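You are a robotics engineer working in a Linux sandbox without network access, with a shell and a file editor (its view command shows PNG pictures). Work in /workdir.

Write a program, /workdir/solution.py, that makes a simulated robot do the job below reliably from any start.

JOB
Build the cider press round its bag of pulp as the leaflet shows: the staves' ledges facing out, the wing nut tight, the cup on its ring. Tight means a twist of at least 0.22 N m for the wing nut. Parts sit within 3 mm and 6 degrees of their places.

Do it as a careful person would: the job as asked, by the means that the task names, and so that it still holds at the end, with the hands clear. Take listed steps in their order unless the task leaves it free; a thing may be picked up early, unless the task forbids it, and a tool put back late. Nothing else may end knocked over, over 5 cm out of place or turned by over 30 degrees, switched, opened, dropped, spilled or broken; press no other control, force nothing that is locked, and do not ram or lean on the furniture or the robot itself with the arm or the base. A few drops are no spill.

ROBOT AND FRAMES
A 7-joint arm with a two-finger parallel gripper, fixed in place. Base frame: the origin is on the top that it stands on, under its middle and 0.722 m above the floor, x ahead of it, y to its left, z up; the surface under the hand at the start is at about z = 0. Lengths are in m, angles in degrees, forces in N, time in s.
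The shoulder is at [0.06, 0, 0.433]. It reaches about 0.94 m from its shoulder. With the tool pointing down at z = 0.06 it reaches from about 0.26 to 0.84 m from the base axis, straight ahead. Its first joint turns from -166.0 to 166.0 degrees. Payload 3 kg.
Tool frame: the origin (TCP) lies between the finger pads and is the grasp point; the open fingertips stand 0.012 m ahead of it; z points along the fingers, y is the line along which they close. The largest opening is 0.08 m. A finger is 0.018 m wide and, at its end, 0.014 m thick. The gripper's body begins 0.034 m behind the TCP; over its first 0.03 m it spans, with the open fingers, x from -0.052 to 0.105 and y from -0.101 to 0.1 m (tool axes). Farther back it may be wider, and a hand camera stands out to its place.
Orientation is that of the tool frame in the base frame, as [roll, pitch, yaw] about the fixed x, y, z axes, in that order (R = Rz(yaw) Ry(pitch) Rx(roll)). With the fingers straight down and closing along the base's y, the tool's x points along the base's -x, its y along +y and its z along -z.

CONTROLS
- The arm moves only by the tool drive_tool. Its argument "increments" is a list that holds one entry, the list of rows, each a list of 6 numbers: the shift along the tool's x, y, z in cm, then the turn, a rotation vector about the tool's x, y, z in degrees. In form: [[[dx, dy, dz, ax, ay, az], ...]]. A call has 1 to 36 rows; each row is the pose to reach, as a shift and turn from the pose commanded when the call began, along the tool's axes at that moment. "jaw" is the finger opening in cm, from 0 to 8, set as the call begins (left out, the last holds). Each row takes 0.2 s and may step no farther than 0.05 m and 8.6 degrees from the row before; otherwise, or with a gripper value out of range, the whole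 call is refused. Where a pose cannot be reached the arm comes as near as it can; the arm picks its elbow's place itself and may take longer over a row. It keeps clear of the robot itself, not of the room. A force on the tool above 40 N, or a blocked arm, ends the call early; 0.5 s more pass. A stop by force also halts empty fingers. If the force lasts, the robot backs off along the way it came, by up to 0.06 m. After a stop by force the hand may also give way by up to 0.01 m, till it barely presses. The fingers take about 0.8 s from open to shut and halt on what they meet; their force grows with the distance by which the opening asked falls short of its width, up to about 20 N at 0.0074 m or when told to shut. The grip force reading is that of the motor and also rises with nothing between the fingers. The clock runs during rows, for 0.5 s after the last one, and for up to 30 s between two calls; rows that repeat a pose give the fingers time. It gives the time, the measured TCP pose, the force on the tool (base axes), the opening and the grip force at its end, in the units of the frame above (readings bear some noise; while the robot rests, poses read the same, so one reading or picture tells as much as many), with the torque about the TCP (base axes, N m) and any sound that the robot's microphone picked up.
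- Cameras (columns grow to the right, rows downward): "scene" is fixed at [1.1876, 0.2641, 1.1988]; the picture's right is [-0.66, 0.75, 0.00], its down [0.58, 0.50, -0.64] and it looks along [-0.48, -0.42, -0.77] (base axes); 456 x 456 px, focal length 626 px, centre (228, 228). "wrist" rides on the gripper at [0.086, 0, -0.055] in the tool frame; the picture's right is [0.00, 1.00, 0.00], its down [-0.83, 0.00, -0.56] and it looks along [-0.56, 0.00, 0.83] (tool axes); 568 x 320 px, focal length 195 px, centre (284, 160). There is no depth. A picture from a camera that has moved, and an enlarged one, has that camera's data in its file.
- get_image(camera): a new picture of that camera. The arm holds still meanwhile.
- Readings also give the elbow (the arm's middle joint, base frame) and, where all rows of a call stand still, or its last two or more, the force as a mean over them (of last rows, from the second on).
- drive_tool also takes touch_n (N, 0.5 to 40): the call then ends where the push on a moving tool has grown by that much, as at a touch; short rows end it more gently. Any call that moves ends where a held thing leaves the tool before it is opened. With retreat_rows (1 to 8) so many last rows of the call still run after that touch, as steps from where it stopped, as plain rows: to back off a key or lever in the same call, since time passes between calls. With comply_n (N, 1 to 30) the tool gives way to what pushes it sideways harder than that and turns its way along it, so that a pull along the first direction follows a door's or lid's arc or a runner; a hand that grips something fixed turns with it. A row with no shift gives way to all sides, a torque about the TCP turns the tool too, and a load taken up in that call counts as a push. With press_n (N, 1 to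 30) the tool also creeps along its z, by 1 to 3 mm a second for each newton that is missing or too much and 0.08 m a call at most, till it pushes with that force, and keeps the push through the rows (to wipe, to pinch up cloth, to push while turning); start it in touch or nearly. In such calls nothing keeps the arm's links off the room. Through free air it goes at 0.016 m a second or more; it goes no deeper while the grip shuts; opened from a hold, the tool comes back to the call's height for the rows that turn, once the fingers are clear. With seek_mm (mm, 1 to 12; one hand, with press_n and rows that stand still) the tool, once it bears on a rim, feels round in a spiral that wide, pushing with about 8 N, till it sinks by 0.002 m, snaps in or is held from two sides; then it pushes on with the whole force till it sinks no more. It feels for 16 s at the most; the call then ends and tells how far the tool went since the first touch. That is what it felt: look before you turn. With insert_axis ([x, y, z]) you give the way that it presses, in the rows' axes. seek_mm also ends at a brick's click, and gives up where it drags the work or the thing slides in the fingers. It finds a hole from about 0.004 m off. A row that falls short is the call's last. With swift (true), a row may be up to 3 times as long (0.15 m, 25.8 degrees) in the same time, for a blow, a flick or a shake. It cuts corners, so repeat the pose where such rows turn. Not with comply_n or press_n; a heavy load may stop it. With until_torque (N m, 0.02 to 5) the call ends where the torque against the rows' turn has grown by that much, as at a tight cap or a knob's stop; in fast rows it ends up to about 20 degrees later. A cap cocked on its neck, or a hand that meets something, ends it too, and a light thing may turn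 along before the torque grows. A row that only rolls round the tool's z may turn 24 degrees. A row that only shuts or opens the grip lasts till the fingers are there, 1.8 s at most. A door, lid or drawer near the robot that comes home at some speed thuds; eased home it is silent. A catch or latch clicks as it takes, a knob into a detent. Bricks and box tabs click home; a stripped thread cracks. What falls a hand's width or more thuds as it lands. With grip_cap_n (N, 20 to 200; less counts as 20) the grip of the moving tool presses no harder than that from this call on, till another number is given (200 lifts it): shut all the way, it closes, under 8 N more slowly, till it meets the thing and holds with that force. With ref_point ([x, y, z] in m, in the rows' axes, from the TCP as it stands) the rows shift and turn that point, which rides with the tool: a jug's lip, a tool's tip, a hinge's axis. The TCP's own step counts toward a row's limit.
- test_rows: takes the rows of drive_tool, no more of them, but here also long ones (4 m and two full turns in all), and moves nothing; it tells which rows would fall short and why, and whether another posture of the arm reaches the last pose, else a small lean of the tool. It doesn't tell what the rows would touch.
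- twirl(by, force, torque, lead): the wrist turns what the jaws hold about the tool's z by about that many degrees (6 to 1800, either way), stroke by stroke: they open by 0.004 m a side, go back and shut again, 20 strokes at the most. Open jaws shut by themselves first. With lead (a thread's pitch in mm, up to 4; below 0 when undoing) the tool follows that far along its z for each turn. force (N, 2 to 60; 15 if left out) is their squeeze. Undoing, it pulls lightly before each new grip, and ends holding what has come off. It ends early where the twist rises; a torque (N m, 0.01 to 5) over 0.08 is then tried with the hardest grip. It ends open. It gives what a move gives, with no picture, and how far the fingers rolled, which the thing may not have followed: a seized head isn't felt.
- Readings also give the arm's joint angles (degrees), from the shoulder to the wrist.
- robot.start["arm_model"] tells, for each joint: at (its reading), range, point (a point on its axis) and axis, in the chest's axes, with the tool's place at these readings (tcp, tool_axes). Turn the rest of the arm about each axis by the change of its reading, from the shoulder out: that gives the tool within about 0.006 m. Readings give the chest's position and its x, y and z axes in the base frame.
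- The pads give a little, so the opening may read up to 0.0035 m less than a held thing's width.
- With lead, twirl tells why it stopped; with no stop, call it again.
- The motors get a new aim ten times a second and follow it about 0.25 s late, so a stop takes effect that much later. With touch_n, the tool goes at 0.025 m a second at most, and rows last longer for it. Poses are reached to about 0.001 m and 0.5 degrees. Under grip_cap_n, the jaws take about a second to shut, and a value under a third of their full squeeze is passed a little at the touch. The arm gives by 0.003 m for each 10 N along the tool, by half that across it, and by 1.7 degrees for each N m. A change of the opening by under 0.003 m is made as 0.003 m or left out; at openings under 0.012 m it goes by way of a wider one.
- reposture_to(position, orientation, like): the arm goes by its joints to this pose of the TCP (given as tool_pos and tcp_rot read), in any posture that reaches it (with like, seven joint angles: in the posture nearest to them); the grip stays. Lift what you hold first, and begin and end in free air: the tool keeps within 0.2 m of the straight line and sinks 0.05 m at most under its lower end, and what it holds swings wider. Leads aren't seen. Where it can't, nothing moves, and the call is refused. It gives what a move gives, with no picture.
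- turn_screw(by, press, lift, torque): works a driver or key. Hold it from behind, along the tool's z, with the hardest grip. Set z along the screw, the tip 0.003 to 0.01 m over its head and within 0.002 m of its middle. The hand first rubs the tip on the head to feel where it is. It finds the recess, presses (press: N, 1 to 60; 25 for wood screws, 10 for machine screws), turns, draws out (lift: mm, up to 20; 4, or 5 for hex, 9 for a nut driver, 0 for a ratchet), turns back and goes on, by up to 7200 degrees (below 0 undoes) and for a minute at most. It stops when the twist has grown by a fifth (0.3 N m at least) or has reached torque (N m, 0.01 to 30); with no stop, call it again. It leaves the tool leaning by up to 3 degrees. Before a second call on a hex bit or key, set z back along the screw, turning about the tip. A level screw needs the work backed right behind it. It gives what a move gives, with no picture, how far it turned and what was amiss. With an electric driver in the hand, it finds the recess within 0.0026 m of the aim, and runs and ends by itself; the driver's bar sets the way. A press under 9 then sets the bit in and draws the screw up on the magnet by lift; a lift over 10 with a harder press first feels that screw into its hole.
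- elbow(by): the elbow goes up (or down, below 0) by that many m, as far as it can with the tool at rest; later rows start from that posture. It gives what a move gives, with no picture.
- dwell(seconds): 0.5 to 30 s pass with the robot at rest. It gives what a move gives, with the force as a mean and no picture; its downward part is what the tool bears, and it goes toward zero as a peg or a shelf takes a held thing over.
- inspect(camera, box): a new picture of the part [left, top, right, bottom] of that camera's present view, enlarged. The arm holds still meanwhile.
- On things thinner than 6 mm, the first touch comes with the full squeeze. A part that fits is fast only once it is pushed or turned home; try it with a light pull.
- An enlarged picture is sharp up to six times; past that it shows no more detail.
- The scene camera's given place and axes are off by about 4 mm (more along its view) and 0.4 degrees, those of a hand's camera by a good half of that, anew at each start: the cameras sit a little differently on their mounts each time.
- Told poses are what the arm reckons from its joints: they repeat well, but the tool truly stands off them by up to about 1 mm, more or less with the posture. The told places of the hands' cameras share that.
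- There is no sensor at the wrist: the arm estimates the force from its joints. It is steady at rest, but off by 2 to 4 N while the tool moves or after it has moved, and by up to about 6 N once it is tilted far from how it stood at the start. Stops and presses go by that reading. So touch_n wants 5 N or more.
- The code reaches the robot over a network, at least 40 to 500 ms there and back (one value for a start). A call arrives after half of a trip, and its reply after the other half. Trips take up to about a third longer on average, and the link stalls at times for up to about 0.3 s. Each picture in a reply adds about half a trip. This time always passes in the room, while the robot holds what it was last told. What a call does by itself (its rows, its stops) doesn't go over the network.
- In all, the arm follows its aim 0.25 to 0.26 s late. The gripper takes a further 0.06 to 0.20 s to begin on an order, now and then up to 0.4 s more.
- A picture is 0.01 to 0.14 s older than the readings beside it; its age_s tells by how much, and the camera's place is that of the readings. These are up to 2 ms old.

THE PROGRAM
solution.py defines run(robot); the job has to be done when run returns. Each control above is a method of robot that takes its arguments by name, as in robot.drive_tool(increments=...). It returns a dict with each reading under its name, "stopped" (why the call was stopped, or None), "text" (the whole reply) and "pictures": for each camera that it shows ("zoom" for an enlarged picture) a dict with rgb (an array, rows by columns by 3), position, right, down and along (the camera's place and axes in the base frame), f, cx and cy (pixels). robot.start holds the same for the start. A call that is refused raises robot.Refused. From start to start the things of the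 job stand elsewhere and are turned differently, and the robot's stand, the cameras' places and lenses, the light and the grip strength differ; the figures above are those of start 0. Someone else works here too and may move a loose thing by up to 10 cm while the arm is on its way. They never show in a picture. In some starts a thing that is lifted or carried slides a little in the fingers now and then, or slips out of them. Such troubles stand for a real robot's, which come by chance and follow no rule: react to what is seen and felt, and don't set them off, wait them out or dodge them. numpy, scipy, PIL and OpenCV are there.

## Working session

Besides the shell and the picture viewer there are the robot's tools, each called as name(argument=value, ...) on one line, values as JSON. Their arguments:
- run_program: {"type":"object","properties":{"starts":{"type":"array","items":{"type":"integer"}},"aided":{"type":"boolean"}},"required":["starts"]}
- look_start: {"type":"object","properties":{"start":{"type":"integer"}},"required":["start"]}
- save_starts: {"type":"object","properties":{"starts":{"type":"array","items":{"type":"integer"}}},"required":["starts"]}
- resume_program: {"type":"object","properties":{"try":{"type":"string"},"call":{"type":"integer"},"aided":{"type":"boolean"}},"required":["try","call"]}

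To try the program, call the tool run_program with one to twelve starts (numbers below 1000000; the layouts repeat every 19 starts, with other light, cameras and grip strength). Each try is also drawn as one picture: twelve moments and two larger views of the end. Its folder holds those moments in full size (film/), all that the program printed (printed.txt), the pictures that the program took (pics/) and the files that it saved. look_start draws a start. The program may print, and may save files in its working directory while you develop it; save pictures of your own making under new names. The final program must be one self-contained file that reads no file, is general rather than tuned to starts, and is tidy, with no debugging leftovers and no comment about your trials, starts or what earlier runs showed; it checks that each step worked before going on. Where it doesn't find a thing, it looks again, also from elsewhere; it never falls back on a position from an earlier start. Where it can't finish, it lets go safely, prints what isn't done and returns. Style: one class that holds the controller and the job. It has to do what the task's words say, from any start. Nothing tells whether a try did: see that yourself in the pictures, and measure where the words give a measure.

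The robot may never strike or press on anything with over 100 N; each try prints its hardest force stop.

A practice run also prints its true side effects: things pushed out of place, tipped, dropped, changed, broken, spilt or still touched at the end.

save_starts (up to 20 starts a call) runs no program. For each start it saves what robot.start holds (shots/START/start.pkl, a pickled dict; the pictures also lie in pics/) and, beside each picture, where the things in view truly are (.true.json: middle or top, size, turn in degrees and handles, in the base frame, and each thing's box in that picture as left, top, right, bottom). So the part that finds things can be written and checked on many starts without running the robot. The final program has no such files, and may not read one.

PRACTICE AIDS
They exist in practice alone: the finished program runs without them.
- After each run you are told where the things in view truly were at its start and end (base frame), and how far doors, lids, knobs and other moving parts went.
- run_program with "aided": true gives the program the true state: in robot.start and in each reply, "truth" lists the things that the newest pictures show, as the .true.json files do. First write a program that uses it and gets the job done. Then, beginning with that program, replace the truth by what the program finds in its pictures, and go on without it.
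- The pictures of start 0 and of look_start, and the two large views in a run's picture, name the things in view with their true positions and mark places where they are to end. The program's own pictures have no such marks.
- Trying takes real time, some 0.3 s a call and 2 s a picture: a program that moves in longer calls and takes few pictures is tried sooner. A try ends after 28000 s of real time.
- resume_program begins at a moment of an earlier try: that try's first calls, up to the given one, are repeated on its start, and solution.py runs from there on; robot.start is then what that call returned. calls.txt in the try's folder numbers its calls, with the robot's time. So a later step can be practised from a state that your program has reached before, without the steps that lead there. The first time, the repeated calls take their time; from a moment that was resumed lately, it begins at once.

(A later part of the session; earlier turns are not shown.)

```bash
cd /workdir; cat dev/p8_job.py
```

```text
    # ------------------------------------------------------------ finding and measuring

    def calibrate(self, things, spreads, views, reaches):
        """Fits the things together with the place of the camera on its mount."""
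        for reach in reaches:
            error = settle_poses(things, spreads, views, self.others(*things), reach * MM, leeway(3, 3, 0.3, 0.3), JITTER)
            self.mount = self.mount @ twisted(np.eye(4), error)
            for view in views:
                view.pose = view.told @ self.mount

    def find_mat(self, views):
        guess = guess_mat(views)
        mats = [make_thing("mat", guess @ turn(Z, yaw)) for yaw in (0, 180)]
        for mat in mats:
            search_pose(mat, views, self.things, leeway(8, 0, 0, 1), self.random)
            for reach in (0.012, 0.007):
                settle_poses([mat], [leeway(6, 0, 0, 1)], views, self.things, reach, view_spread=leeway(2, 2, 0.2, 0.2))
        self.mat = max(mats, key=lambda mat: edge_support(mat, views, self.things)[0])
        self.things.append(self.mat)
        self.calibrate([self.mat], [leeway(4, 0, 0, 0.5)], views, (8, 5, 3))
        log("mat", self.mat.pose[:3, 3], bearing(self.mat.pose[:3, 0]), edge_support(self.mat, views, self.others(self.mat)), twist_between(np.eye(4), self.mount))

    def views_round(self, points, bearings, margin=0.01, distance=0.38):
        """Pictures of the points from several sides."""
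        centre, views = points.mean(0), []
        for side in bearings:
            eyes = [centre + distance * unit(heading(side + aside) * slope + Z)
                    for slope in (0.6, 0.4) for aside in (0, -25, 25)]
            if self.face(centre, eyes, [0, -0.3, -0.3, -0.3, -0.6, -0.6]):
                views.append(self.snap(points, margin))
        return views

    def table_cells(self):
        return lattice(self.mat.pose @ shift(0, 0.12), 0.66, 0.38, CELL)

    def missing(self):
        counts = {name: count - sum(t.name == name for t in self.things) for name, (count, _) in PARTS.items()}
        return {name: count for name, count in counts.items() if count}

    def take_stock(self):
        """Finds the mat, the stand and the parts, and calibrates the hand's camera on them."""
        self.move(shift(z=max(0, 0.38 - self.tool[2, 3])) @ self.aim)
        views = self.survey()
        self.find_mat(views)
        for attempt in range(3):
            if self.missing():
                views = self.survey(0.04) if attempt else views
                self.things += find_parts(self.missing(), views, self.table_cells(), self.things, self.mat, self.random)
        self.stand = next((t for t in self.things if t.name == "stand"), None)
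        if not self.stand:
            raise Impasse("the stand was not found")
        near = self.views_round(carry(self.stand.pose, TRAY[:-1]), (0, 90, 180, 270))
        self.calibrate([self.mat, self.stand], [leeway(2, 0, 0, 0.2), leeway(3, 2, 1, 1)], views + near, (5, 3, 2, 1.5))
        self.footing, self.stand.lost = self.stand.pose, edge_support(self.stand, near, self.others(self.stand))[0] < LIKELY
        log("stand", show(self.stand.pose), edge_support(self.stand, near, self.others(self.stand)), twist_between(np.eye(4), self.mount))
        for thing in self.loose():
            grounded(refit(thing, views, self.things, leeway(1.5, 1, 1, 2), self.random), self.mat)
        for thing in self.loose():
            self.tell_ends(thing)
        self.things += [make_thing(name, NOWHERE) for name, count in self.missing().items() for _ in range(count)]

    def tell_ends(self, thing):
        """Looks at a lying stave from its sides, to tell its tongue from its foot."""
        if thing.name == "stave" and thing.pose[2, 2] < 0.97:
            along = bearing(thing.pose[:3, 2])
            views = self.views_round(corners_of(thing), (along + 90, along - 90), distance=0.27)
            if views:
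                self.confirm(thing, views, 1.0)

    def loose(self):
        return [t for t in self.others() if t.name in PARTS and t is not self.stand and not t.seat]

    def confirm(self, thing, views=None, bias=1.3, within=0.012):
        """Measures a loose part, by default from where the hand is, and notes if it is not there."""
        views = views or [self.snap(corners_of(thing), 0.02)]
        fit = examine(thing, views, self.others(thing), self.mat, self.random, bias)
        log("  confirm", thing.name, show(fit.pose), "moved", gap(thing.pose, fit.pose), "support", fit.support, fit.evidence)
        log_view("confirm", views[-1], [fit], self.others(thing))
        last, evidence = edge_support(fit, views[-1:], self.others(thing))
        moved = np.linalg.norm(middle_of(fit) - middle_of(thing))
        thing.lost = fit.support < LIKELY or last < 0.25 and evidence > 20 or moved > within
        thing.pose = thing.pose if thing.lost else fit.pose

    def look_round(self, views, skipped):
        """Checks that the loose parts near the camera, in wide pictures, are where they were."""
        for thing in self.loose():
            near = [v for v in views if gap(v.pose, thing.pose)[0] < 1.3 * MM * v.f and in_frame(v, corners_of(thing)).all()]
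            if near and thing is not skipped and not thing.lost:
                fit = refit(make_thing(thing.name, thing.pose), near, self.others(thing), leeway(1.5, 0.3, 0.3, 2), self.random)
                log("    round", thing.name, thing.pose[:3, 3], gap(thing.pose, fit.pose), fit.support, fit.evidence)
                thing.lost = fit.evidence > 20 and fit.support < 0.15
                thing.pose = grounded(fit, self.mat).pose if fit.evidence > 20 and fit.support > SURE else thing.pose

    def put(self, thing, at):
        """Notes where a thing is; what sits on the stand goes with it."""
        for rider in self.things:
            if rider.seat and thing is self.stand:
                rider.pose = at @ inverse(thing.pose) @ rider.pose
        thing.pose = at

    def occupant(self, seat):
        return next((t for t in self.things if t.seat is seat), None)

    def note_seat(self, part):
        """Notes in which seat, if in any, the part now sits as it should."""
        part.seat = None
        for seat in LEAFLET:
            if seat.name == part.name and not part.lost and not self.occupant(seat):
                part.seat = seat if np.less(misfit(self.stand.pose, seat, part.pose), (0.0025, 5)).all() else part.seat

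    def sightings(self, name, last):
        """Ever wider looks for a lost thing: pictures, cells, the height up to which it may lie, and likely poses."""
        for span, first in () if last is None else ((130, 45), (200, 0)):
            centre, guesses = pose(carry(last, SHAPES[name].centre) * (X + Y)), [last]
            points = carry(centre, lathe((span, 20), sides=8) * MM)
            if gap(centre, self.stand.pose)[0] < 0.2:
                points = np.r_[points, carry(self.stand.pose, TRAY)]
                guesses = [last, *[self.stand.pose @ seat.pose for seat in LEAFLET if seat.name == name and not self.occupant(seat)]]
            views = self.views_round(points, range(first, 360, 90), SHAPES[name].radius / 2, 0.42)
            yield views, lattice(centre, *[1.4 * span * MM] * 2, CELL), 0.245, guesses
        for _ in range(2):
            yield self.survey(0.04), self.table_cells(), 0.1, []

    def find_again(self, thing):
        """Looks for a lost thing round where it was, and then over the whole table; doubtful finds get a close look."""
        thing.seat = None
        for views, cells, height, guesses in self.sightings(thing.name, thing.last if thing.pose is NOWHERE else thing.pose):
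            self.look_round(views, thing)
            known = [t for t in self.others(thing) if not t.lost and not (t.seat and thing is self.stand)]
            fits = find_lost(thing.name, guesses, views, cells, height, known, self.mat, self.random)
            log("  search", thing.name, len(views), [(show(t.pose), t.support) for t in fits])
            log_views("search", views, fits, known)
            for fit in list(fits):
                if not best_apart(fits, 1, CERTAIN):
                    views = self.views_round(corners_of(fit), range(20, 360, 90), 0.025, 0.3)
                    cells = lattice(pose(middle_of(fit) * (X + Y)), *[fit.shape.radius + 0.04] * 2, CELL)
                    fits = [t for t in fits if t is not fit]
                    fits += find_lost(fit.name, [fit.pose], views, cells, middle_of(fit)[2] + 0.07, known, self.mat, self.random)
                    log("  close look", thing.name, len(views), [(show(t.pose), t.support) for t in fits])
                    log_views("close", views, best_apart(fits, 1, 0), known)
            for fit in best_apart(fits, 1, SURE - 0.07):
                self.put(thing, fit.pose)
                thing.lost, self.footing = False, thing.pose if thing is self.stand else self.footing
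                self.tell_ends(thing)
                self.note_seat(thing)
                return
        raise Impasse(f"a {thing.name} is not to be found")

    def measure_stand(self, across=1.0):
        """Fits the stand, with all that is on it, to a picture from the arm's present posture.

        One picture tells little of its tilt and height: they are kept from when it was seen from all sides.
        """
        view = self.snap(carry(self.stand.pose, TRAY) if self.tool[2, 3] > 0.15 else corners_of(self.stand))
        tray = shift(z=0.07)
        slid = twist_between(self.footing @ tray, self.stand.pose @ tray) * (1, 1, 0, 0, 0, 1)
        for spread in (leeway(across, 0.5, 0.05, across / 3), leeway(4, 0.7, 0.2, 1.5)):
            fit = refit(make_thing("stand", twisted(self.footing @ tray, slid) @ inverse(tray)), [view],
                        [t for t in self.things if t is not self.stand], spread, self.random)
            log("  stand moved", 1000 * twist_between(self.stand.pose, fit.pose), "support", fit.support, fit.evidence)
            log_view("stand", view, [fit], self.others(self.stand))
            if fit.evidence < 25:
                return
            if fit.support > 0.3:
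                self.put(self.stand, fit.pose)
                return
        self.stand.lost = True
        raise Mishap("the stand was not where it had been")

    def measure_held(self):
        """Measures how the part lies in the fingers; it must not have slid since this was last known.

        One picture tells depth poorly, so the hold that the part was taken in stands till it is clearly beaten.
        """
        part, before = self.held, self.hold
        part.pose = self.tool @ before
        view, fits = self.snap(corners_of(part)), []
        for slide, swivel in ((0.25, 0.3), (1.5, 2.5), (4, 6), (9, 13), (9, 13)):
            at = view.tool @ (before if fits else self.known_hold)
            spread = leeway_in_hand(view.tool, at[:3, 3], slide, swivel)
            fits.append(refit(make_thing(part.name, at), [view], self.others(), spread, self.random))
            if len(fits) > 1 and max(t.support for t in fits) > SURE:
                break
        fit = max(fits, key=lambda t: t.support + 0.11 * (t is fits[0]) + 0.05 * (t is fits[1]))
        log("  held", part.name, "change", 1000 * twist_between(inverse(self.hold), inverse(fit.pose) @ view.tool), "support", [t.support for t in fits], fit.evidence, self.width)
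        log_view("held", view, [fit], self.others())
        part.pose, self.hold = fit.pose, inverse(view.tool) @ fit.pose
        self.known_hold = self.known_hold if fit is fits[0] else self.hold
        if np.greater(gap(inverse(before), inverse(self.hold)), (0.003, 4)).any():
            raise Mishap(f"the {part.name} slid in the fingers")

    # ------------------------------------------------------------ taking and putting

    def feel(self, target, stride=0.001, force=6):
        """Moves gently toward the target till something is touched; how far short of it the tool stopped."""
        self.move(target, stride=stride, touch_n=force)
        log("  feel", self.stopped, "short", 1000 * (self.tool[:3, 3] - target[:3, 3]), "force", self.force)
        return gap(self.tool, target)[0]

    def approach(self, thing, tool, opening, joints):
        """Brings the hand close to a pose at a loose part; that pose, as the part is then seen to lie."""
        planned = thing.pose
        self.jaws(opening)
        self.travel(joints)
        self.look_round([self.snap()], thing)
        views = []
        for back, within in ((0.04, 0.012), (0.02, 0.004)):
            views.append(self.snap(corners_of(thing), 0.02))
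            self.confirm(thing, views, within=within)
            if any(t.lost for t in self.things) or gap(planned, thing.pose)[1] > 20:
                raise Mishap("a part was not where it had been")
            target = thing.pose @ inverse(planned) @ tool
            if self.hand_room(target, opening, self.clutter(thing), 70) < 0.5 * MM:
                raise Mishap(f"the hand has too little room at a {thing.name}")
            self.above = target @ shift(z=-gap(self.above, target)[0])
            self.move(*[self.above] * (back > 0.03), target @ shift(z=-back), stride=0.015)
        return target

    def take(self, move):
        """Grips a part and lifts it."""
        thing, planned = move.thing, move.thing.pose
        tool = self.approach(thing, planned @ move.grip.pose, move.pick.opening, move.pick.joints[0])
        thing.lost = True
        if self.feel(tool, 0.002, 8) > 0.003:
            raise Mishap(f"the fingers met something on their way to a {thing.name}")
        self.jaws(0)
        log("  gripped", self.width, move.grip.width, self.reply["grip_force"], self.force)
        if abs(self.width - move.grip.width + MM) > min(0.0035, 0.5 * move.grip.width):
            self.jaws(move.pick.opening)
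            raise Mishap(f"the fingers did not close on a {thing.name} as they should")
        self.held, self.grip, self.hold = thing, move.grip, inverse(self.tool) @ thing.pose
        self.hold = self.known_hold = shift(y=-carry(self.hold, move.grip.contact)[1]) @ self.hold
        lift = [thing.pose @ inverse(planned) @ at @ inverse(self.hold) for at in move.pick.way[-2::-1]]
        thing.lost, self.above = False, lift[-1]
        self.move(*lift, stride=0.015)
        self.measure_held()

    def drag(self, move):
        """Drags a part over the ground with the fingertips pressed on its top."""
        thing = move.thing
        start = self.approach(thing, move.tools[0], move.opening, move.joints[0])
        thing.lost, self.shunned = True, [*self.shunned, start]
        if self.feel(shift(z=-0.005) @ start, 0.002) > 0.012 or not self.stopped:
            raise Mishap(f"the fingers did not come down on a {thing.name} as they should")
        tools = [self.aim @ inverse(move.tools[0]) @ tool for tool in move.tools]
        self.move(*tools[1:], stride=0.004, swing=3, press_n=10)
        log("  dragged", self.stopped, self.force)
        self.above, thing.pose = self.aim @ shift(z=-0.08), self.aim @ inverse(tools[0]) @ thing.pose
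        self.move(shift(z=0.006) @ self.aim, self.above, stride=0.015)
        self.confirm(thing)

    def release(self, drop):
        """Lets go of the part and draws the hand back."""
        part, self.held = self.held, None
        part.pose, self.above = self.tool @ self.hold, self.aim @ shift(z=-drop.back)
        self.jaws(drop.opening)
        self.move(self.aim @ shift(z=-0.03), stride=0.006)
        self.move(self.above)

    def set_down(self, drop):
        """Stands the held part on a free spot."""
        part, way = self.held, drop.way
        self.move(*[at @ inverse(self.hold) for at in [*way[:-1], shift(z=0.02) @ way[-1]][:len(way)]], stride=0.015)
        self.feel(shift(z=0.004) @ way[-1] @ inverse(self.hold), 0.004, 8)
        self.feel(shift(z=-0.004) @ way[-1] @ inverse(self.hold), force=5)
        self.release(drop)
        self.confirm(part)

    def over(self, place):
        """The tool's pose that has the held part at a pose in the stand's frame."""
        return self.stand.pose @ place @ inverse(self.hold)

    def line_up(self, place):
        """Brings the held part to a pose in the stand's frame, by what the camera sees of both."""
        for attempt in range(5):
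            self.move(pose(RUN_UP) @ self.over(place), stride=0.012)
            self.move(self.over(place), stride=0.003, rest=1)
            self.measure_held()
            self.measure_stand()
            error = twist_between(self.stand.pose @ place, self.held.pose)
            log("  line up", 1000 * error[:3], np.degrees(error[3:]))
            if np.linalg.norm(error[:2]) < (0.5 + 0.1 * attempt) * MM and np.linalg.norm(error[3:]) < np.radians(1):
                return

    def insert(self, way):
        """Takes the held part down the way, given in the stand's frame, till it is felt to be home.

        Where it bears on a rim it is lifted and tried a little aside, mostly along the camera's line of sight.
        """
        for ahead, aside in PECKS:
            sight = bearing((inverse(self.stand.pose) @ self.aim)[:3, :3] @ (self.hold[:3, 3] - CAMERA[:3, 3]))
            self.line_up(pose((ahead * heading(sight) + aside * heading(sight + 90)) * MM) @ way[0])
            for place in way[1:-1]:
                self.feel(self.over(place), 0.003, 8)
            home = self.over(way[-1])
            below = pose((self.aim - home)[:3, 3] * (X + Y) * (len(way) < 3) - 0.004 * Z) @ home
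            self.feel(below, force=8)
            if 0.003 < (self.tool - home)[2, 3] < 0.55 * (way[-2] - way[-1])[2, 3]:
                self.feel(below, force=10)
            log("  seated?", 1000 * (self.tool[:3, 3] - home[:3, 3]), ahead, aside)
            if gap(self.tool, home)[0] < 0.003 + 0.001 * np.hypot(ahead, aside) / 2 or self.tool[2, 3] < home[2, 3]:
                return
            self.move(*map(self.over, way[-2::-1]), stride=0.005)
        raise Mishap(f"the {self.held.name} would not go home")

    def rolls(self, degrees, lead=0.0):
        """Poses that roll the tool about its own axis, and advance it by the lead for each turn."""
        return [self.aim @ shift(z=lead * a / 360) @ turn(Z, a) for a in np.linspace(0, degrees, 4)[1:]]

    def start_nut(self, way):
        """Sets the nut on the spindle with the wrist wound back, and turns it into the thread."""
        self.move(*self.rolls(STROKE[0] - 90 - self.joints[6]), swing=8)
        self.above, yaw = self.aim, bearing((inverse(self.stand.pose) @ self.aim @ self.hold)[:3, 0])
        self.insert([pose(place[:3, 3]) @ turn(Z, yaw) for place in way])
        self.wind()

    def wind(self):
        """Turns the gripped nut on to the end of the wrist's stroke; whether it is felt to be tight.

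        The twist reads roughly, so it has to pass TIGHT at rest twice, with a small turn between.
        """
        probes = felt = 0
        while felt < 2 and self.joints[6] < STROKE[1] + (12 if probes else -5):
            if probes:
                self.move(*self.rolls(3, PITCH))
            else:
                self.move(*self.rolls(min(45, STROKE[1] - self.joints[6]), PITCH), swing=3.1, until_torque=TIGHT)
            log("    turned", bool(self.stopped), self.force, self.torque, self.joints[6], self.width)
            felt = felt + 1 if self.torque[2] > TIGHT else 0
            probes = 3 if self.stopped or felt else max(probes - 1, 0)
        return felt == 2

    def hover(self, tool, clutter):
        """Takes the hand to the axis of that pose, unless it is there, at any roll."""
        if np.linalg.norm((inverse(tool) @ self.aim)[:2, 3]) > 0.01 or angle(tool[:3, 2], self.aim[:3, 2]) > 5:
            rows = [self.reach(clutter, tool @ shift(z=-0.06) @ turn(Z, a), tool @ turn(Z, a)) for a in range(0, 360, 30)]
            rows = [row for row in rows if row is not None]
            if not rows:
                raise Impasse("the wing nut is out of reach")
            self.travel(min(rows, key=lambda row: self.strain(row).max())[0])

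    def tighten(self, nut):
        """Turns the nut down by its hub, half a turn at a time, till it bears on the disc and is tight."""
        grip = next(grip for grip in grips_for(nut.name) if grip.final)
        self.hover(nut.pose @ grip.pose, self.clutter(nut))
        for _ in range(24):
            self.move(*self.rolls(STROKE[0] - self.joints[6]), swing=8)
            self.above = self.aim
            self.check_seat(nut, [make_thing(nut.name, nut.pose @ turn(Z, lag)) for lag in (0, 15, 30, 45)], 6)
            tool = min((nut.pose @ turn(Z, a) @ grip.pose for a in (0, 180)), key=lambda t: gap(t, self.aim)[1])
            self.jaws(0.04)
            self.move(tool @ shift(z=-0.03), tool @ shift(z=-0.008), stride=0.008)
            if self.feel(tool, 0.003, 8) > 0.003:
                raise Mishap("the fingers met something on their way to the wing nut")
            self.jaws(0)
            self.tight = abs(self.width - grip.width) < 0.004 and self.wind()
            nut.pose = self.aim @ inverse(tool) @ nut.pose
            self.jaws(0.04)
            self.move(self.aim @ shift(z=-0.03), stride=0.008)
            if self.tight:
                return
        raise Impasse("the wing nut does not come tight")

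    def check_seat(self, part, guesses, yaw=2):
        """Measures the part where it was put; it has to sit as it should."""
        self.measure_stand()
        view = self.snap(corners_of(part))
        fits = [refit(t, [view], self.others(part), leeway(1.5, 1, 0.7, yaw), self.random) for t in guesses]
        fit = max(fits, key=lambda t: t.support * (1.5 if t is fits[0] else 1))
        log_view("seat", view, [fit], self.others(part))
        part.pose, part.lost = fit.pose, fit.support < 0.3 and fit.evidence > 10
        self.note_seat(part)
        log("  in seat", show(inverse(self.stand.pose) @ fit.pose), part.seat and misfit(self.stand.pose, part.seat, fit.pose), [t.support for t in fits], fit.evidence)
        if not part.seat:
            part.lost = True
            raise Mishap(f"a {part.name} does not sit as it should")

    def deliver(self, goal, seat):
        """Puts the held part in its seat or, if that is not the goal or can't be done now, on a free spot."""
        part = self.held
        drop = self.plan_drop(goal, seat)
        log("  drop", "seat" if drop.goal.seat else "stage", "caution", self.caution, "room", drop.room, drop.joints[1].round())
        self.travel(drop.joints[-1])
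        self.measure_held()
        if not drop.goal.seat:
            self.set_down(drop)
            return
        way = [inverse(self.stand.pose) @ at for at in drop.way]
        self.measure_stand(1.5)
        self.move(self.over(way[0]))
        self.start_nut(way[1:]) if seat.name == "wing nut" else self.insert(way[1:])
        self.release(drop)
        self.check_seat(part, [*likenesses(make_thing(part.name, part.pose)), make_thing(part.name, self.stand.pose @ way[-1])])

    # ------------------------------------------------------------ the job

    def draw_back(self):
        """Takes the hand back into free air."""
        if self.held:
            self.jaws(0)
        if self.above is not None and gap(self.aim, self.above)[0] > 0.002:
            self.move(self.above, stride=0.01, touch_n=15)

    def recover(self):
        """Draws the hand back and finds again whatever was lost from sight or from the fingers."""
        self.draw_back()
        for thing in self.others() * 2:
            if thing.lost:
                self.find_again(thing)

    def candidates(self, name, last):
        """The loose parts of that name: the one last moved, then those farthest from the robot."""
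        return sorted((t for t in self.loose() if t.name == name),
                      key=lambda t: (not (last and t is last.thing), -np.linalg.norm(t.pose[:2, 3])))

    def fill(self, seat):
        """Brings a part to that seat, in as many moves and attempts as it takes."""
        move, self.shunned, setbacks = None, [], 0
        for _ in range(24):
            try:
                self.recover()
                if not self.held and not self.occupant(seat):
                    move, setbacks = self.plan(self.candidates(seat.name, move), seat, move), 0
                    log_move(self, move, seat)
                    self.take(move) if move.goal else self.drag(move)
                if self.held:
                    self.deliver(move.goal if setbacks < 4 else None, seat)
                if self.occupant(seat) and seat.name == "wing nut" and not self.tight:
                    self.tighten(self.occupant(seat))
                if self.occupant(seat):
                    return
            except Mishap as mishap:
                print(f"Setback: {mishap}.")
                setbacks += 1
                if move and move.goal and not self.held and not move.thing.lost:
                    self.shunned.append(move.thing.pose @ move.grip.pose)
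            except Impasse:
                if not self.shunned:
                    raise
                self.shunned = []
        raise Impasse(f"no {seat.name} could be brought to its place")

    def inspect_press(self):
        """Measures the stand and all parts on it from four sides, and notes those that do not sit as they should."""
        views = self.views_round(carry(self.stand.pose, np.r_[TRAY, [(0.145, 0, 0.02)]]), range(0, 360, 90), distance=0.3)
        stand = refit(make_thing("stand", self.stand.pose), views, self.others(self.stand), leeway(1.5, 1, 0.2, 0.5), self.random)
        self.put(self.stand, stand.pose)
        for part in [t for t in self.things if t.seat]:
            fit = refit(make_thing(part.name, part.pose), views, self.others(part), leeway(1.5, 1, 0.7, 2), self.random)
            log("  final", part.name, show(inverse(self.stand.pose) @ fit.pose), misfit(self.stand.pose, part.seat, fit.pose), fit.support, fit.evidence)
            if fit.evidence > 40 and (fit.support < 0.15 or np.greater(misfit(self.stand.pose, part.seat, fit.pose), (0.003, 6)).any()):
                part.pose, part.seat, part.lost = fit.pose, None, True
        log_views("final", views, [t for t in self.things if t.seat], self.things)

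    def build(self):
        self.take_stock()
        for seat in LEAFLET:
            self.fill(seat)
            log_state(self)
            log_truth(self, "block") if seat.name in ("block", "disc", "wing nut") else None
        self.inspect_press()
        self.fill(LEAFLET[-1])

    def let_go(self):
        """Sets down what is still in the fingers, on a free spot or else right under them, and draws back."""
        for attempt in range(4):
            try:
                self.draw_back()
                if self.held and attempt < 2:
                    self.deliver(None, next(seat for seat in LEAFLET if seat.name == self.held.name))
                elif self.held:
                    self.feel(shift(z=-self.aim[2, 3]) @ self.aim, 0.005)
                    self.release(Record(back=0.08, opening=self.width + 0.012))
                return
            except (Mishap, Impasse, self.robot.Refused) as reason:
                print(f"Setback: {reason}.")

    def work(self):
        """Does the job, ends with the hand empty and clear, and tells what is not done."""
        try:
            self.build()
        except (Mishap, Impasse, self.robot.Refused) as reason:
            print(f"Stopped: {reason}.")
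        self.let_go()
        missing = [f"{seat.name} not in its place" for seat in LEAFLET if not self.occupant(seat)]
        missing += ["wing nut not tight"] * (not self.tight)
        print("Not done: " + ", ".join(missing) + "." if missing else "The press is built and its wing nut is tight.")
        log_state(self)
        log_truth(self)


def run(robot):
    CiderPress(robot).work()
```

```bash
cd /workdir; cat dev/p6_control.py; cat dev/t_state.py; cat tools/plan_all.sh
```

```text
# ---------------------------------------------------------------- the controller and the job

RUN_UP = np.array([1.5, 1.5, 5]) * MM
PECKS = [(0, 0), (0, 0), (1.2, 0), (-1.2, 0), (0, 1), (0, -1), (2.4, 0), (-2.4, 0), (1.2, 1), (-1.2, -1), (1.2, -1), (-1.2, 1)]
PITCH, STROKE, TIGHT = 1.6 * MM, (-80, 100), 0.45
Mishap, Impasse = InterruptedError, LookupError


class CiderPress:
    """Drives the robot through the leaflet's steps."""

    def __init__(self, robot):
        self.robot = robot
        self.random = np.random.default_rng(0)
        self.limits = np.array(robot.start["arm_model"]["range"]).T
        self.mount = np.eye(4)
        self.things = [make_thing("pedestal", np.eye(4))]
        self.focal = robot.start["pictures"]["wrist"]["f"]
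        self.caution, self.shunned, self.tight = 1.0, [], False
        self.mat = self.stand = self.footing = None
        self.held = self.hold = self.known_hold = self.grip = None
        self.opening = robot.start["width"]
        self.note(robot.start)
        self.aim = self.above = self.tool

    # ------------------------------------------------------------ moving

    def note(self, reply):
        self.tool = pose(reply["tool_pos"], Rotation.from_euler("xyz", reply["tcp_rot"], degrees=True).as_matrix())
        self.joints = np.array(reply["joint angles"])
        self.force, self.torque = np.array(reply["ft_force"]), np.array(reply["ft_torque"])
        self.width = reply["width"]
        self.stopped = reply["stopped"]
        self.reply = reply
        log_stop(self)
        if self.held and self.width < max(self.grip.width - 0.005, 0.3 * self.grip.width):
            part, self.held, self.aim = self.held, None, self.tool
            part.pose, part.last, part.lost = NOWHERE, self.tool @ self.hold, True
            raise Mishap(f"the {part.name} slipped out of the fingers")

    def rows(self, poses):
        twists = [twist_between(np.eye(4), inverse(self.aim) @ p) for p in poses]
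        return [[np.r_[100 * t[:3], np.degrees(t[3:])].round(4).tolist() for t in twists]]

    def move(self, *targets, stride=0.025, swing=7.0, rest=0, **options):
        """Moves the tool in straight lines. Only a move that feels its way (options) may be stopped."""
        poses = [self.aim]
        for target in targets:
            start = poses[-1]
            distance, degrees = gap(start, target)
            count = int(max(distance / stride, degrees / swing)) + 1
            poses += [twisted(start, twist_between(start, target) * (k + 1) / count) for k in range(count)]
        poses = poses[1:] + poses[-1:] * rest
        while poses:
            part, poses = poses[:36], poses[36:]
            self.note(self.robot.drive_tool(increments=self.rows(part), **options))
            distance, degrees = gap(self.tool, part[-1])
            if self.stopped or distance > 0.008 or degrees > 4:
                self.aim = self.tool
                if options:
                    return
                self.shunned.append(poses[-1] if poses else part[-1])
                raise Mishap(f"the hand did not get where it was to go: {self.stopped}")
            self.aim = part[-1]

    def jaws(self, opening, **options):
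        self.opening = min(opening, 0.08)
        self.move(self.aim, jaw=round(100 * self.opening, 3), **options)

    def travel(self, joints):
        """Takes the arm to that posture through free air."""
        clutter = self.clutter()
        route = self.route(self.joints, joints, clutter)
        if route is None:
            self.shunned.append(link_poses(joints)[7])
            raise Mishap("no free way for the arm")
        for posture in route:
            self.swing_to(posture)

    def swing_to(self, joints, splits=2):
        """Goes to the posture by the joints, in stages where the tool's path would bulge or sag."""
        places = link_poses(np.linspace(self.joints, joints, 9))[:, 7, :3, 3]
        bulge = np.linalg.norm(places - np.linspace(places[0], places[-1], 9), axis=1).max()
        if bulge > 0.14 or places[:, 2].min() < places[[0, -1], 2].min() - 0.03:
            self.swing_to((self.joints + joints) / 2, splits)
            self.swing_to(joints, splits)
            return
        target = link_poses(joints)[7]
        angles, self.above = Rotation.from_matrix(target[:3, :3]).as_euler("xyz", degrees=True), None
        try:
            reply = self.robot.reposture_to(position=target[:3, 3].tolist(), orientation=angles.tolist(), like=joints.tolist())
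        except self.robot.Refused:
            log("refused", self.joints, joints, splits)
            if splits:
                self.swing_to((self.joints + joints) / 2, splits - 1)
                self.swing_to(joints, splits - 1)
            else:
                self.move(*link_poses(np.linspace(self.joints, joints, 6))[1:, 7], stride=0.015, swing=5)
                self.above = self.aim
            return
        self.note(reply)
        log_swing(self, joints)
        arrived = not self.stopped and gap(self.tool, target)[0] < 0.01
        self.aim = self.above = target if arrived else self.tool
        if not arrived:
            self.shunned.append(target)
            raise Mishap(f"the arm was stopped on its way: {self.stopped}")

    # ------------------------------------------------------------ room for the arm and the hand

    def others(self, *skipped):
        return [t for t in self.things if t is not self.held and not any(t is s for s in skipped)]

    def clutter(self, *skipped):
        return make_clutter(self.others(*skipped))

    def floor(self, points):
        """Height up to which the room under the points counts as taken."""
        return ground(self.mat, points, 0.004) if self.mat else np.full(points.shape[:-1], 0.29)

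    def room(self, centres, sizes, clutter):
        """The least free space round a set of balls (..., ball, 3)."""
        above = centres[..., 2] - self.floor(centres)
        return (np.minimum(clutter.tree.query(centres, distance_upper_bound=0.15)[0], above) - sizes).min(-1)

    def arm_room(self, joints, clutter):
        """Free space round the arm's links, and between the hand and the arm."""
        frames = link_poses(joints)
        balls = arm_balls(frames)
        hand = np.einsum("nij,kj->nki", frames[:, 7, :3, :3], HAND_BALLS[:, :3]) + frames[:, None, 7, :3, 3]
        outer, sizes = np.concatenate([balls[:, 10:], hand], 1), np.r_[BALL_SIZE[10:], HAND_BALLS[:, 3]]
        column = np.clip(outer[..., 2:], 0.1, SHOULDER[2]) * Z + SHOULDER * (X + Y)
        girth = np.interp(outer[..., 2], (0.12, 0.2), (0.078, 0.06))
        to_column = (np.linalg.norm(outer - column, axis=2) - girth - sizes).min(1)
        to_arm = np.linalg.norm(outer[:, :, None] - balls[:, None, :4], axis=3) - BALL_SIZE[:4] - sizes[:, None]
        to_wrist = np.linalg.norm(hand[:, :, None] - balls[:, None, 7:11], axis=3) - BALL_SIZE[7:11] - HAND_BALLS[:, 3:]
        to_itself = np.minimum(to_column, to_arm.min((1, 2))) - 0.014 * self.caution
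        return np.minimum.reduce([self.room(balls, BALL_SIZE, clutter), to_itself, to_wrist.min((1, 2)) + 0.02])

    def air(self, tools, clutter):
        """Free space round the hand, and what it carries, at tool poses on its way."""
        balls = HAND_BALLS
        if self.held:
            points = carry(self.hold, self.held.shape.marks)
            balls = np.r_[balls, np.c_[points, np.full(len(points), 0.006)]]
        centres = np.einsum("nij,kj->nki", tools[:, :3, :3], balls[:, :3]) + tools[:, None, :3, 3]
        return self.room(centres, balls[:, 3], clutter)

    def hand_room(self, tool, opening, clutter, sweep=0):
        """Free space round the hand's true shape, up to 0.02 m. The fingertips may go near the ground."""
        hand = hand_shape(round(opening / MM), sweep)
        corners = carry(tool, hand.corners)
        height = corners[:, 2] - self.floor(corners)
        least = min(0.02, np.where(hand.corners[:, 2] > 0, 8 * (height - 0.7 * MM), height).min())
        return least if least < 0 else clearance(hand, tool, clutter, least)

    def strain(self, joints):
        """How awkward postures are: near the joints' ends, stretched, or with the elbow aside."""
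        spare = np.minimum(joints - self.limits[0], self.limits[1] - joints)
        return (np.sum(np.maximum(1 - spare / 25, 0) ** 2, -1) + np.maximum(1 - joints[..., 3] / 55, 0) ** 2 * 3
                + (np.maximum(joints[..., 3] - 152, 0) / 8) ** 2 + (joints[..., 2] / 110) ** 2 + (joints[..., 4] / 200) ** 2)

    def postures(self, *tools):
        """The rows of postures that take the tool through those poses, the easiest first."""
        joints = np.stack([solve_arm(tool, ROLLS).reshape(-1, 7) for tool in tools], 1)
        valid = ((joints > self.limits[0] + 4) & (joints < self.limits[1] - 4)).all((1, 2)) & (joints[..., 3] > 36).all(1)
        joints = joints[valid & (np.abs(np.diff(joints, axis=1)) < 50).all((1, 2))]
        return joints[np.argsort(self.strain(joints).max(1))]

    def freedom(self, joints, clutter):
        """Free space round the arm, the hand and its load in each posture."""
        return np.minimum(self.air(link_poses(joints)[:, 7], clutter), self.arm_room(joints, clutter) + 0.012)

    def free_stretch(self, start, end, ends, clutter):
        """How far a line of postures keeps its height and its distance, or at least gains them near the route's ends."""
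        joints = np.linspace(start, end, int(np.abs(end - start).max() / 2) + 3)
        places = link_poses(joints)[:, 7, :3, 3]
        gone = np.linalg.norm(places[:, None] - ends.places, axis=2)
        needed = np.minimum(0.022, (ends.freedom - 0.003 + 0.1 * gone).min(1))
        lowest = np.minimum(0.18, (ends.places[:, 2] - 0.01 + 0.3 * gone).min(1))
        blocked = np.flatnonzero((self.freedom(joints, clutter) < needed) | (places[:, 2] < lowest))
        return joints[max(blocked[0] - 3, 0)] if len(blocked) else end

    def raised(self, joints, height):
        """The posture most like that one with the tool higher up, and nearer to a handy reach."""
        tool = link_poses(joints)[7]
        out = (tool[:3, 3] - SHOULDER) * (X + Y)
        inward = np.clip(0.45 - np.linalg.norm(out), -height, height) * unit(out) / 2
        options = np.r_[self.postures(pose(inward + height * Z) @ tool)[:, 0], [joints]]
        return options[np.argmin(np.abs(options - joints).max(1)[:-1] + 10 * self.strain(options[:-1])) if len(options) > 1 else 0]

    def route(self, start, end, clutter):
        """The postures by which to go to the end: by way of raised ones, or else as two trees of them find."""
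        both = np.array([start, end])
        ends = Record(places=link_poses(both)[:, 7, :3, 3], freedom=self.freedom(both, clutter))
        trees = [[start]], [[end]]

        def grow(tree, aim):
            path = min(tree, key=lambda path: np.linalg.norm((path[-1] - aim) * JOINT_WEIGHTS))
            tree.append([*path, self.free_stretch(path[-1], aim, ends, clutter)])
            return tree[-1][-1]

        for attempt in range(400):
            side = attempt % 2
            if attempt < 7:
                aim = self.raised(both[side], 0.07 * ((attempt + 1) // 2)) if attempt else start
            else:
                near = trees[side][self.random.integers(len(trees[side]))][-1]
                toward = (both[1 - side] - near) * self.random.random((16, 7)) + self.random.normal(0, 30, (16, 7))
                aims = np.clip(near + toward * self.random.uniform(0.2, 1), *(self.limits + DETOUR_MARGINS))
                aim = aims[np.argmax(np.minimum(self.freedom(aims, clutter), 0.07))]
            aim = grow(trees[side], aim)
            if grow(trees[1 - side], aim) is aim:
                path, route = [*trees[0][-1], *trees[1][-1][-2::-1]], []
                while len(path) > 1:
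                    path = path[next((k for k in range(len(path) - 1, 1, -1)
                                      if self.free_stretch(path[0], path[k], ends, clutter) is path[k]), 1):]
                    route.append(path[0])
                return route
        return None

    # ------------------------------------------------------------ looking

    def snap(self, points=None, margin=0.01):
        """A picture by the hand's camera, enlarged to the points, or to all above the fingers."""
        box_ = np.array([93, 0, 475, 215])
        if points is not None:
            camera = Record(pose=self.tool @ CAMERA @ self.mount, f=self.focal, centre=WRIST_SIZE / 2)
            pixels = project(camera, points)
            pad = margin * camera.f / np.linalg.norm(points - camera.pose[:3, 3], axis=1).min()
            low, high = np.clip([pixels.min(0) - pad, pixels.max(0) + pad], 0, WRIST_SIZE)
            half = WRIST_SIZE * np.clip(((high - low) / WRIST_SIZE).max(), 1 / 6, 1) / 2
            middle = np.clip((low + high) / 2, half, WRIST_SIZE - half)
            box_ = np.r_[middle - half, middle + half]
        picture = self.robot.inspect(camera="wrist", box=np.round(box_).astype(int).tolist())["pictures"]["zoom"]
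        view = make_view(picture, self.mount)
        self.aim = self.tool = view.tool = view.told @ inverse(CAMERA)
        view.blockers = [Record(shape=finger_shape(round(self.width / MM)), pose=view.tool)]
        return view

    def face(self, point, eyes, merit=None):
        """Takes the camera to the best of the eyes that it can reach, looking at the point."""
        clutter, options = self.clutter(), []
        for k, eye in enumerate(eyes):
            along = unit(point - eye)
            side = unit(np.cross(along, [0.6, 0.8, 0.01]))
            frame = pose(eye, np.c_[side, np.cross(along, side), along])
            tools = np.array([frame @ turn(Z, roll) @ inverse(SIGHT) for roll in range(0, 360, 30)])
            for tool in tools[self.air(tools, clutter) > 0.02]:
                joints = self.postures(tool)[:12, 0]
                if len(joints):
                    cost = self.strain(joints) + np.abs(joints - self.joints).max(1) / 70
                    options.append((cost.min() - (0 if merit is None else merit[k]), joints[cost.argmin()]))
        for _, joints in sorted(options, key=lambda option: option[0])[:40]:
            if self.arm_room(joints[None], clutter)[0] > 0.02 and self.route(self.joints, joints, clutter):
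                try:
                    self.travel(joints)
                    return True
                except Mishap as mishap:
                    print(f"Setback: {mishap}.")
        return False

    def survey_spots(self):
        """Points of the table to look at: those on or near the mat as the scene camera shows it."""
        spots = np.array([(x, y, 0) for x in np.arange(-0.3, 0.95, 0.2) for y in np.arange(-0.9, 0.95, 0.2)])
        reach = np.linalg.norm(spots[:, :2] - SHOULDER[:2], axis=1)
        spots = spots[(reach > 0.13) & (reach < 0.9)]
        scene = make_view(self.robot.start["pictures"]["scene"])
        cells = np.stack([*np.meshgrid(np.arange(-0.5, 1.2, 0.01), np.arange(-1.2, 1.2, 0.01)), np.zeros((240, 170))], -1)
        green = is_green(sample(scene, cells)) & in_frame(scene, cells) & (np.linalg.norm(cells, axis=2) < 1.1)
        green = cv2.morphologyEx(green.astype(np.uint8), cv2.MORPH_OPEN, np.ones((5, 5)))
        if green.sum() > 1000:
            spots = spots[cKDTree(cells[green > 0]).query(spots)[0] < 0.19]
        return spots

    def survey(self, scatter=0.0):
        """Pictures of the whole table from above."""
        views, spots = [], [spot + self.random.normal(0, scatter, 3) * (X + Y) for spot in self.survey_spots()]
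        while spots:
            here = (self.tool @ CAMERA)[:3, 3]
            spot = spots.pop(int(np.argmin([np.linalg.norm((s - here)[:2]) + 0.3 * np.radians(bearing(s - SHOULDER))
                                            for s in spots])))
            outward = unit((spot - SHOULDER) * (X + Y))
            aside = np.array([0, -0.1, 0.1, -0.2, 0.2, 0.3])
            if self.face(spot, [spot + 0.45 * Z + a * outward for a in aside], -6 * np.abs(aside)):
                views.append(self.snap())
        return views
"""helpers: job from a state pickle; why a part can't be picked"""
import sys; sys.path.insert(0,'/workdir/dev')
from devlib import *
from collections import Counter
G=load(*ALL); globals().update(G)
np.set_printoptions(suppress=True,precision=2,linewidth=150,legacy='1.25')
def getjob(run,n):
    d=pickle.load(open(glob.glob('/workdir/runs/%s*'%run)[0]+'/state%02d.pk'%n,'rb'))
    job=CiderPress(Record(start=pickle.load(open('/workdir/shots/0/start.pkl','rb'))))
    job.things=[make_thing(n,p) for n,p,s in d['things']]
    for t,(n,p,s) in zip(job.things,d['things']): t.seat=LEAFLET[s[0]] if s else None
    job.mat,job.stand=job.things[1],next(t for t in job.things if t.name=='stand'); return job
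def why(c,th):
    cl=c.clutter(th); C=Counter(); L=[]
    for g in grips_for(th.name):
        tool=th.pose@g.pose
        if tool[2,2]>-.45 or not clears_part(th.name,g): continue
        J=c.postures(tool); r=c.hand_room(tool,min(.08,g.width+.007),cl,70)
        ok=c.served(th.name,site(th.pose),g,cl) is not None
        C[(len(J)>0,r>.0025*c.caution,ok)]+=1; L.append((r,angle(tool[:3,2],-Z),g.width,g.pose[:3,3]*1000,len(J),ok))
    print(th.name,show(th.pose),'ik,hand,served:',dict(C))
    for l in sorted(L,key=lambda l:-l[0])[:4]: print('   hand %.1f tilt %.0f w %.0f'%(l[0]*1e3,l[1],l[2]*1e3),*l[3:])
if __name__=='__main__':
    job=getjob(sys.argv[1],int(sys.argv[2])); seat=LEAFLET[int(sys.argv[3])]
    for th in job.candidates(seat.name,None):
        for job.caution in (1,.3): why(job,th)
def jobview(run,pattern):
    """job as it was at the first logged view after that log line; returns job, part"""
    R=glob.glob('/workdir/runs/%s*'%run)[0]; L=open(R+'/log.txt').read(); n=int(L[L.index(pattern):].split('[view ')[1].split(']')[0])
    d=pickle.load(open('%s/v%03d.pk'%(R,n),'rb'))
    job=CiderPress(Record(start=pickle.load(open('/workdir/shots/0/start.pkl','rb'))))
    part=make_thing(*d['things'][0]); job.things=[make_thing(*t) for t in d['others']]+[part]
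    job.mat,job.stand=job.things[1],next(t for t in job.things if t.name=='stand'); return job,part
def sketch(job,part,S=1500,half=.17):
    c=middle_of(part); n=int(2*half*S); im=np.full((n,n,3),255,np.uint8)
    def px(p): return np.c_[(half-(p[:,1]-c[1]))*S,(half-(p[:,0]-c[0]))*S].astype(np.int32)
    cv2.polylines(im,[px(carry(job.mat.pose,np.array([[-.469,-.259,0],[.469,-.259,0],[.469,.259,0],[-.469,.259,0]])))],True,(0,160,0),1)
    for t in job.things:
        P=carry(t.pose,t.shape.skin); P=P[P[:,2]<.29]; P=P[np.argsort(P[:,2])]
        for p,q in zip(P,px(P)):
            if 0<=q.min() and q.max()<n: cv2.circle(im,tuple(q.tolist()),2,(0,0,255) if t is part else (int(min(255,p[2]*2500)),int(200-min(200,p[2]*1500)),0),-1)
    cv2.line(im,(n//2,n//2),tuple(px(np.array([[.06,0]]))[0].tolist()),(150,150,150)); return cv2.copyMakeBorder(im,1,1,1,1,0)
#!/bin/bash
cd /workdir; export OMP_NUM_THREADS=1 OPENBLAS_NUM_THREADS=1
printf '%s\n' ${@:-$(seq 0 18)} | timeout 570 xargs -P2 -n1 python3 dev/t_plan.py 2>&1 | grep -E "^[0-9]|Error" | sort -n | uniq | cut -c1-220
```

```bash
cd /workdir; cp -r dev /tmp/dev_bak_ctx10; export OMP_NUM_THREADS=1 OPENBLAS_NUM_THREADS=1
cat > /tmp/a.py <<'E'
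import sys; sys.path.insert(0,'/workdir/dev')
from t_state import *
import time
job,part=jobview('022_start49','== 674 stave')
seat=LEAFLET[0]
print(show(part.pose))
cl=job.clutter(part)
im=sketch(job,part,S=700,half=.62)
c=middle_of(part)
for job.caution in (1,.6,.3):
  for k in range(4):
    t=time.time()
    spot=job.free_spot(part,cl)
    flat=job.stages(part,seat,spot,squared(part.pose)); up=job.stages(part,seat,spot,UPRIGHT)
    st=site(part.pose)
    m1=job.best_move('stave',st,flat,cl)
    n2=sum(job.best_move('stave',f,up,cl) is not None for f in flat)
    n3=sum(job.best_move('stave',u,job.seats(seat),cl) is not None for u in up[::3])
    print(job.caution,spot,m1 is not None,n2,n3,round(time.time()-t,1))
    cv2.circle(im,(int((.62-(spot[1]-c[1]))*700),int((.62-(spot[0]-c[0]))*700)),5,(255,0,255),-1)
cv2.imwrite('/workdir/pics/sk.png',im)
E
python3 /tmp/a.py
```

```text
[470.  285.1  15.5][22.9 90.   0. ]
1 [ 0.54 -0.05  0.01] False 0 3 2.3
1 [0.42 0.36 0.  ] False 0 4 2.5
1 [0.49 0.43 0.  ] True 5 4 4.5
1 [0.49 0.43 0.  ] True 5 4 4.6
0.6 [ 0.47 -0.09  0.01] True 2 4 3.2
0.6 [0.42 0.36 0.  ] False 0 4 2.7
0.6 [0.49 0.43 0.  ] True 5 4 4.9
0.6 [ 0.54 -0.05  0.01] False 0 4 2.3
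0.3 [0.45 0.36 0.  ] False 0 4 2.6
0.3 [0.56 0.27 0.01] False 0 4 2.5
0.3 [0.44 0.35 0.  ] False 0 4 2.5
0.3 [0.59 0.27 0.01] False 0 4 2.4
```

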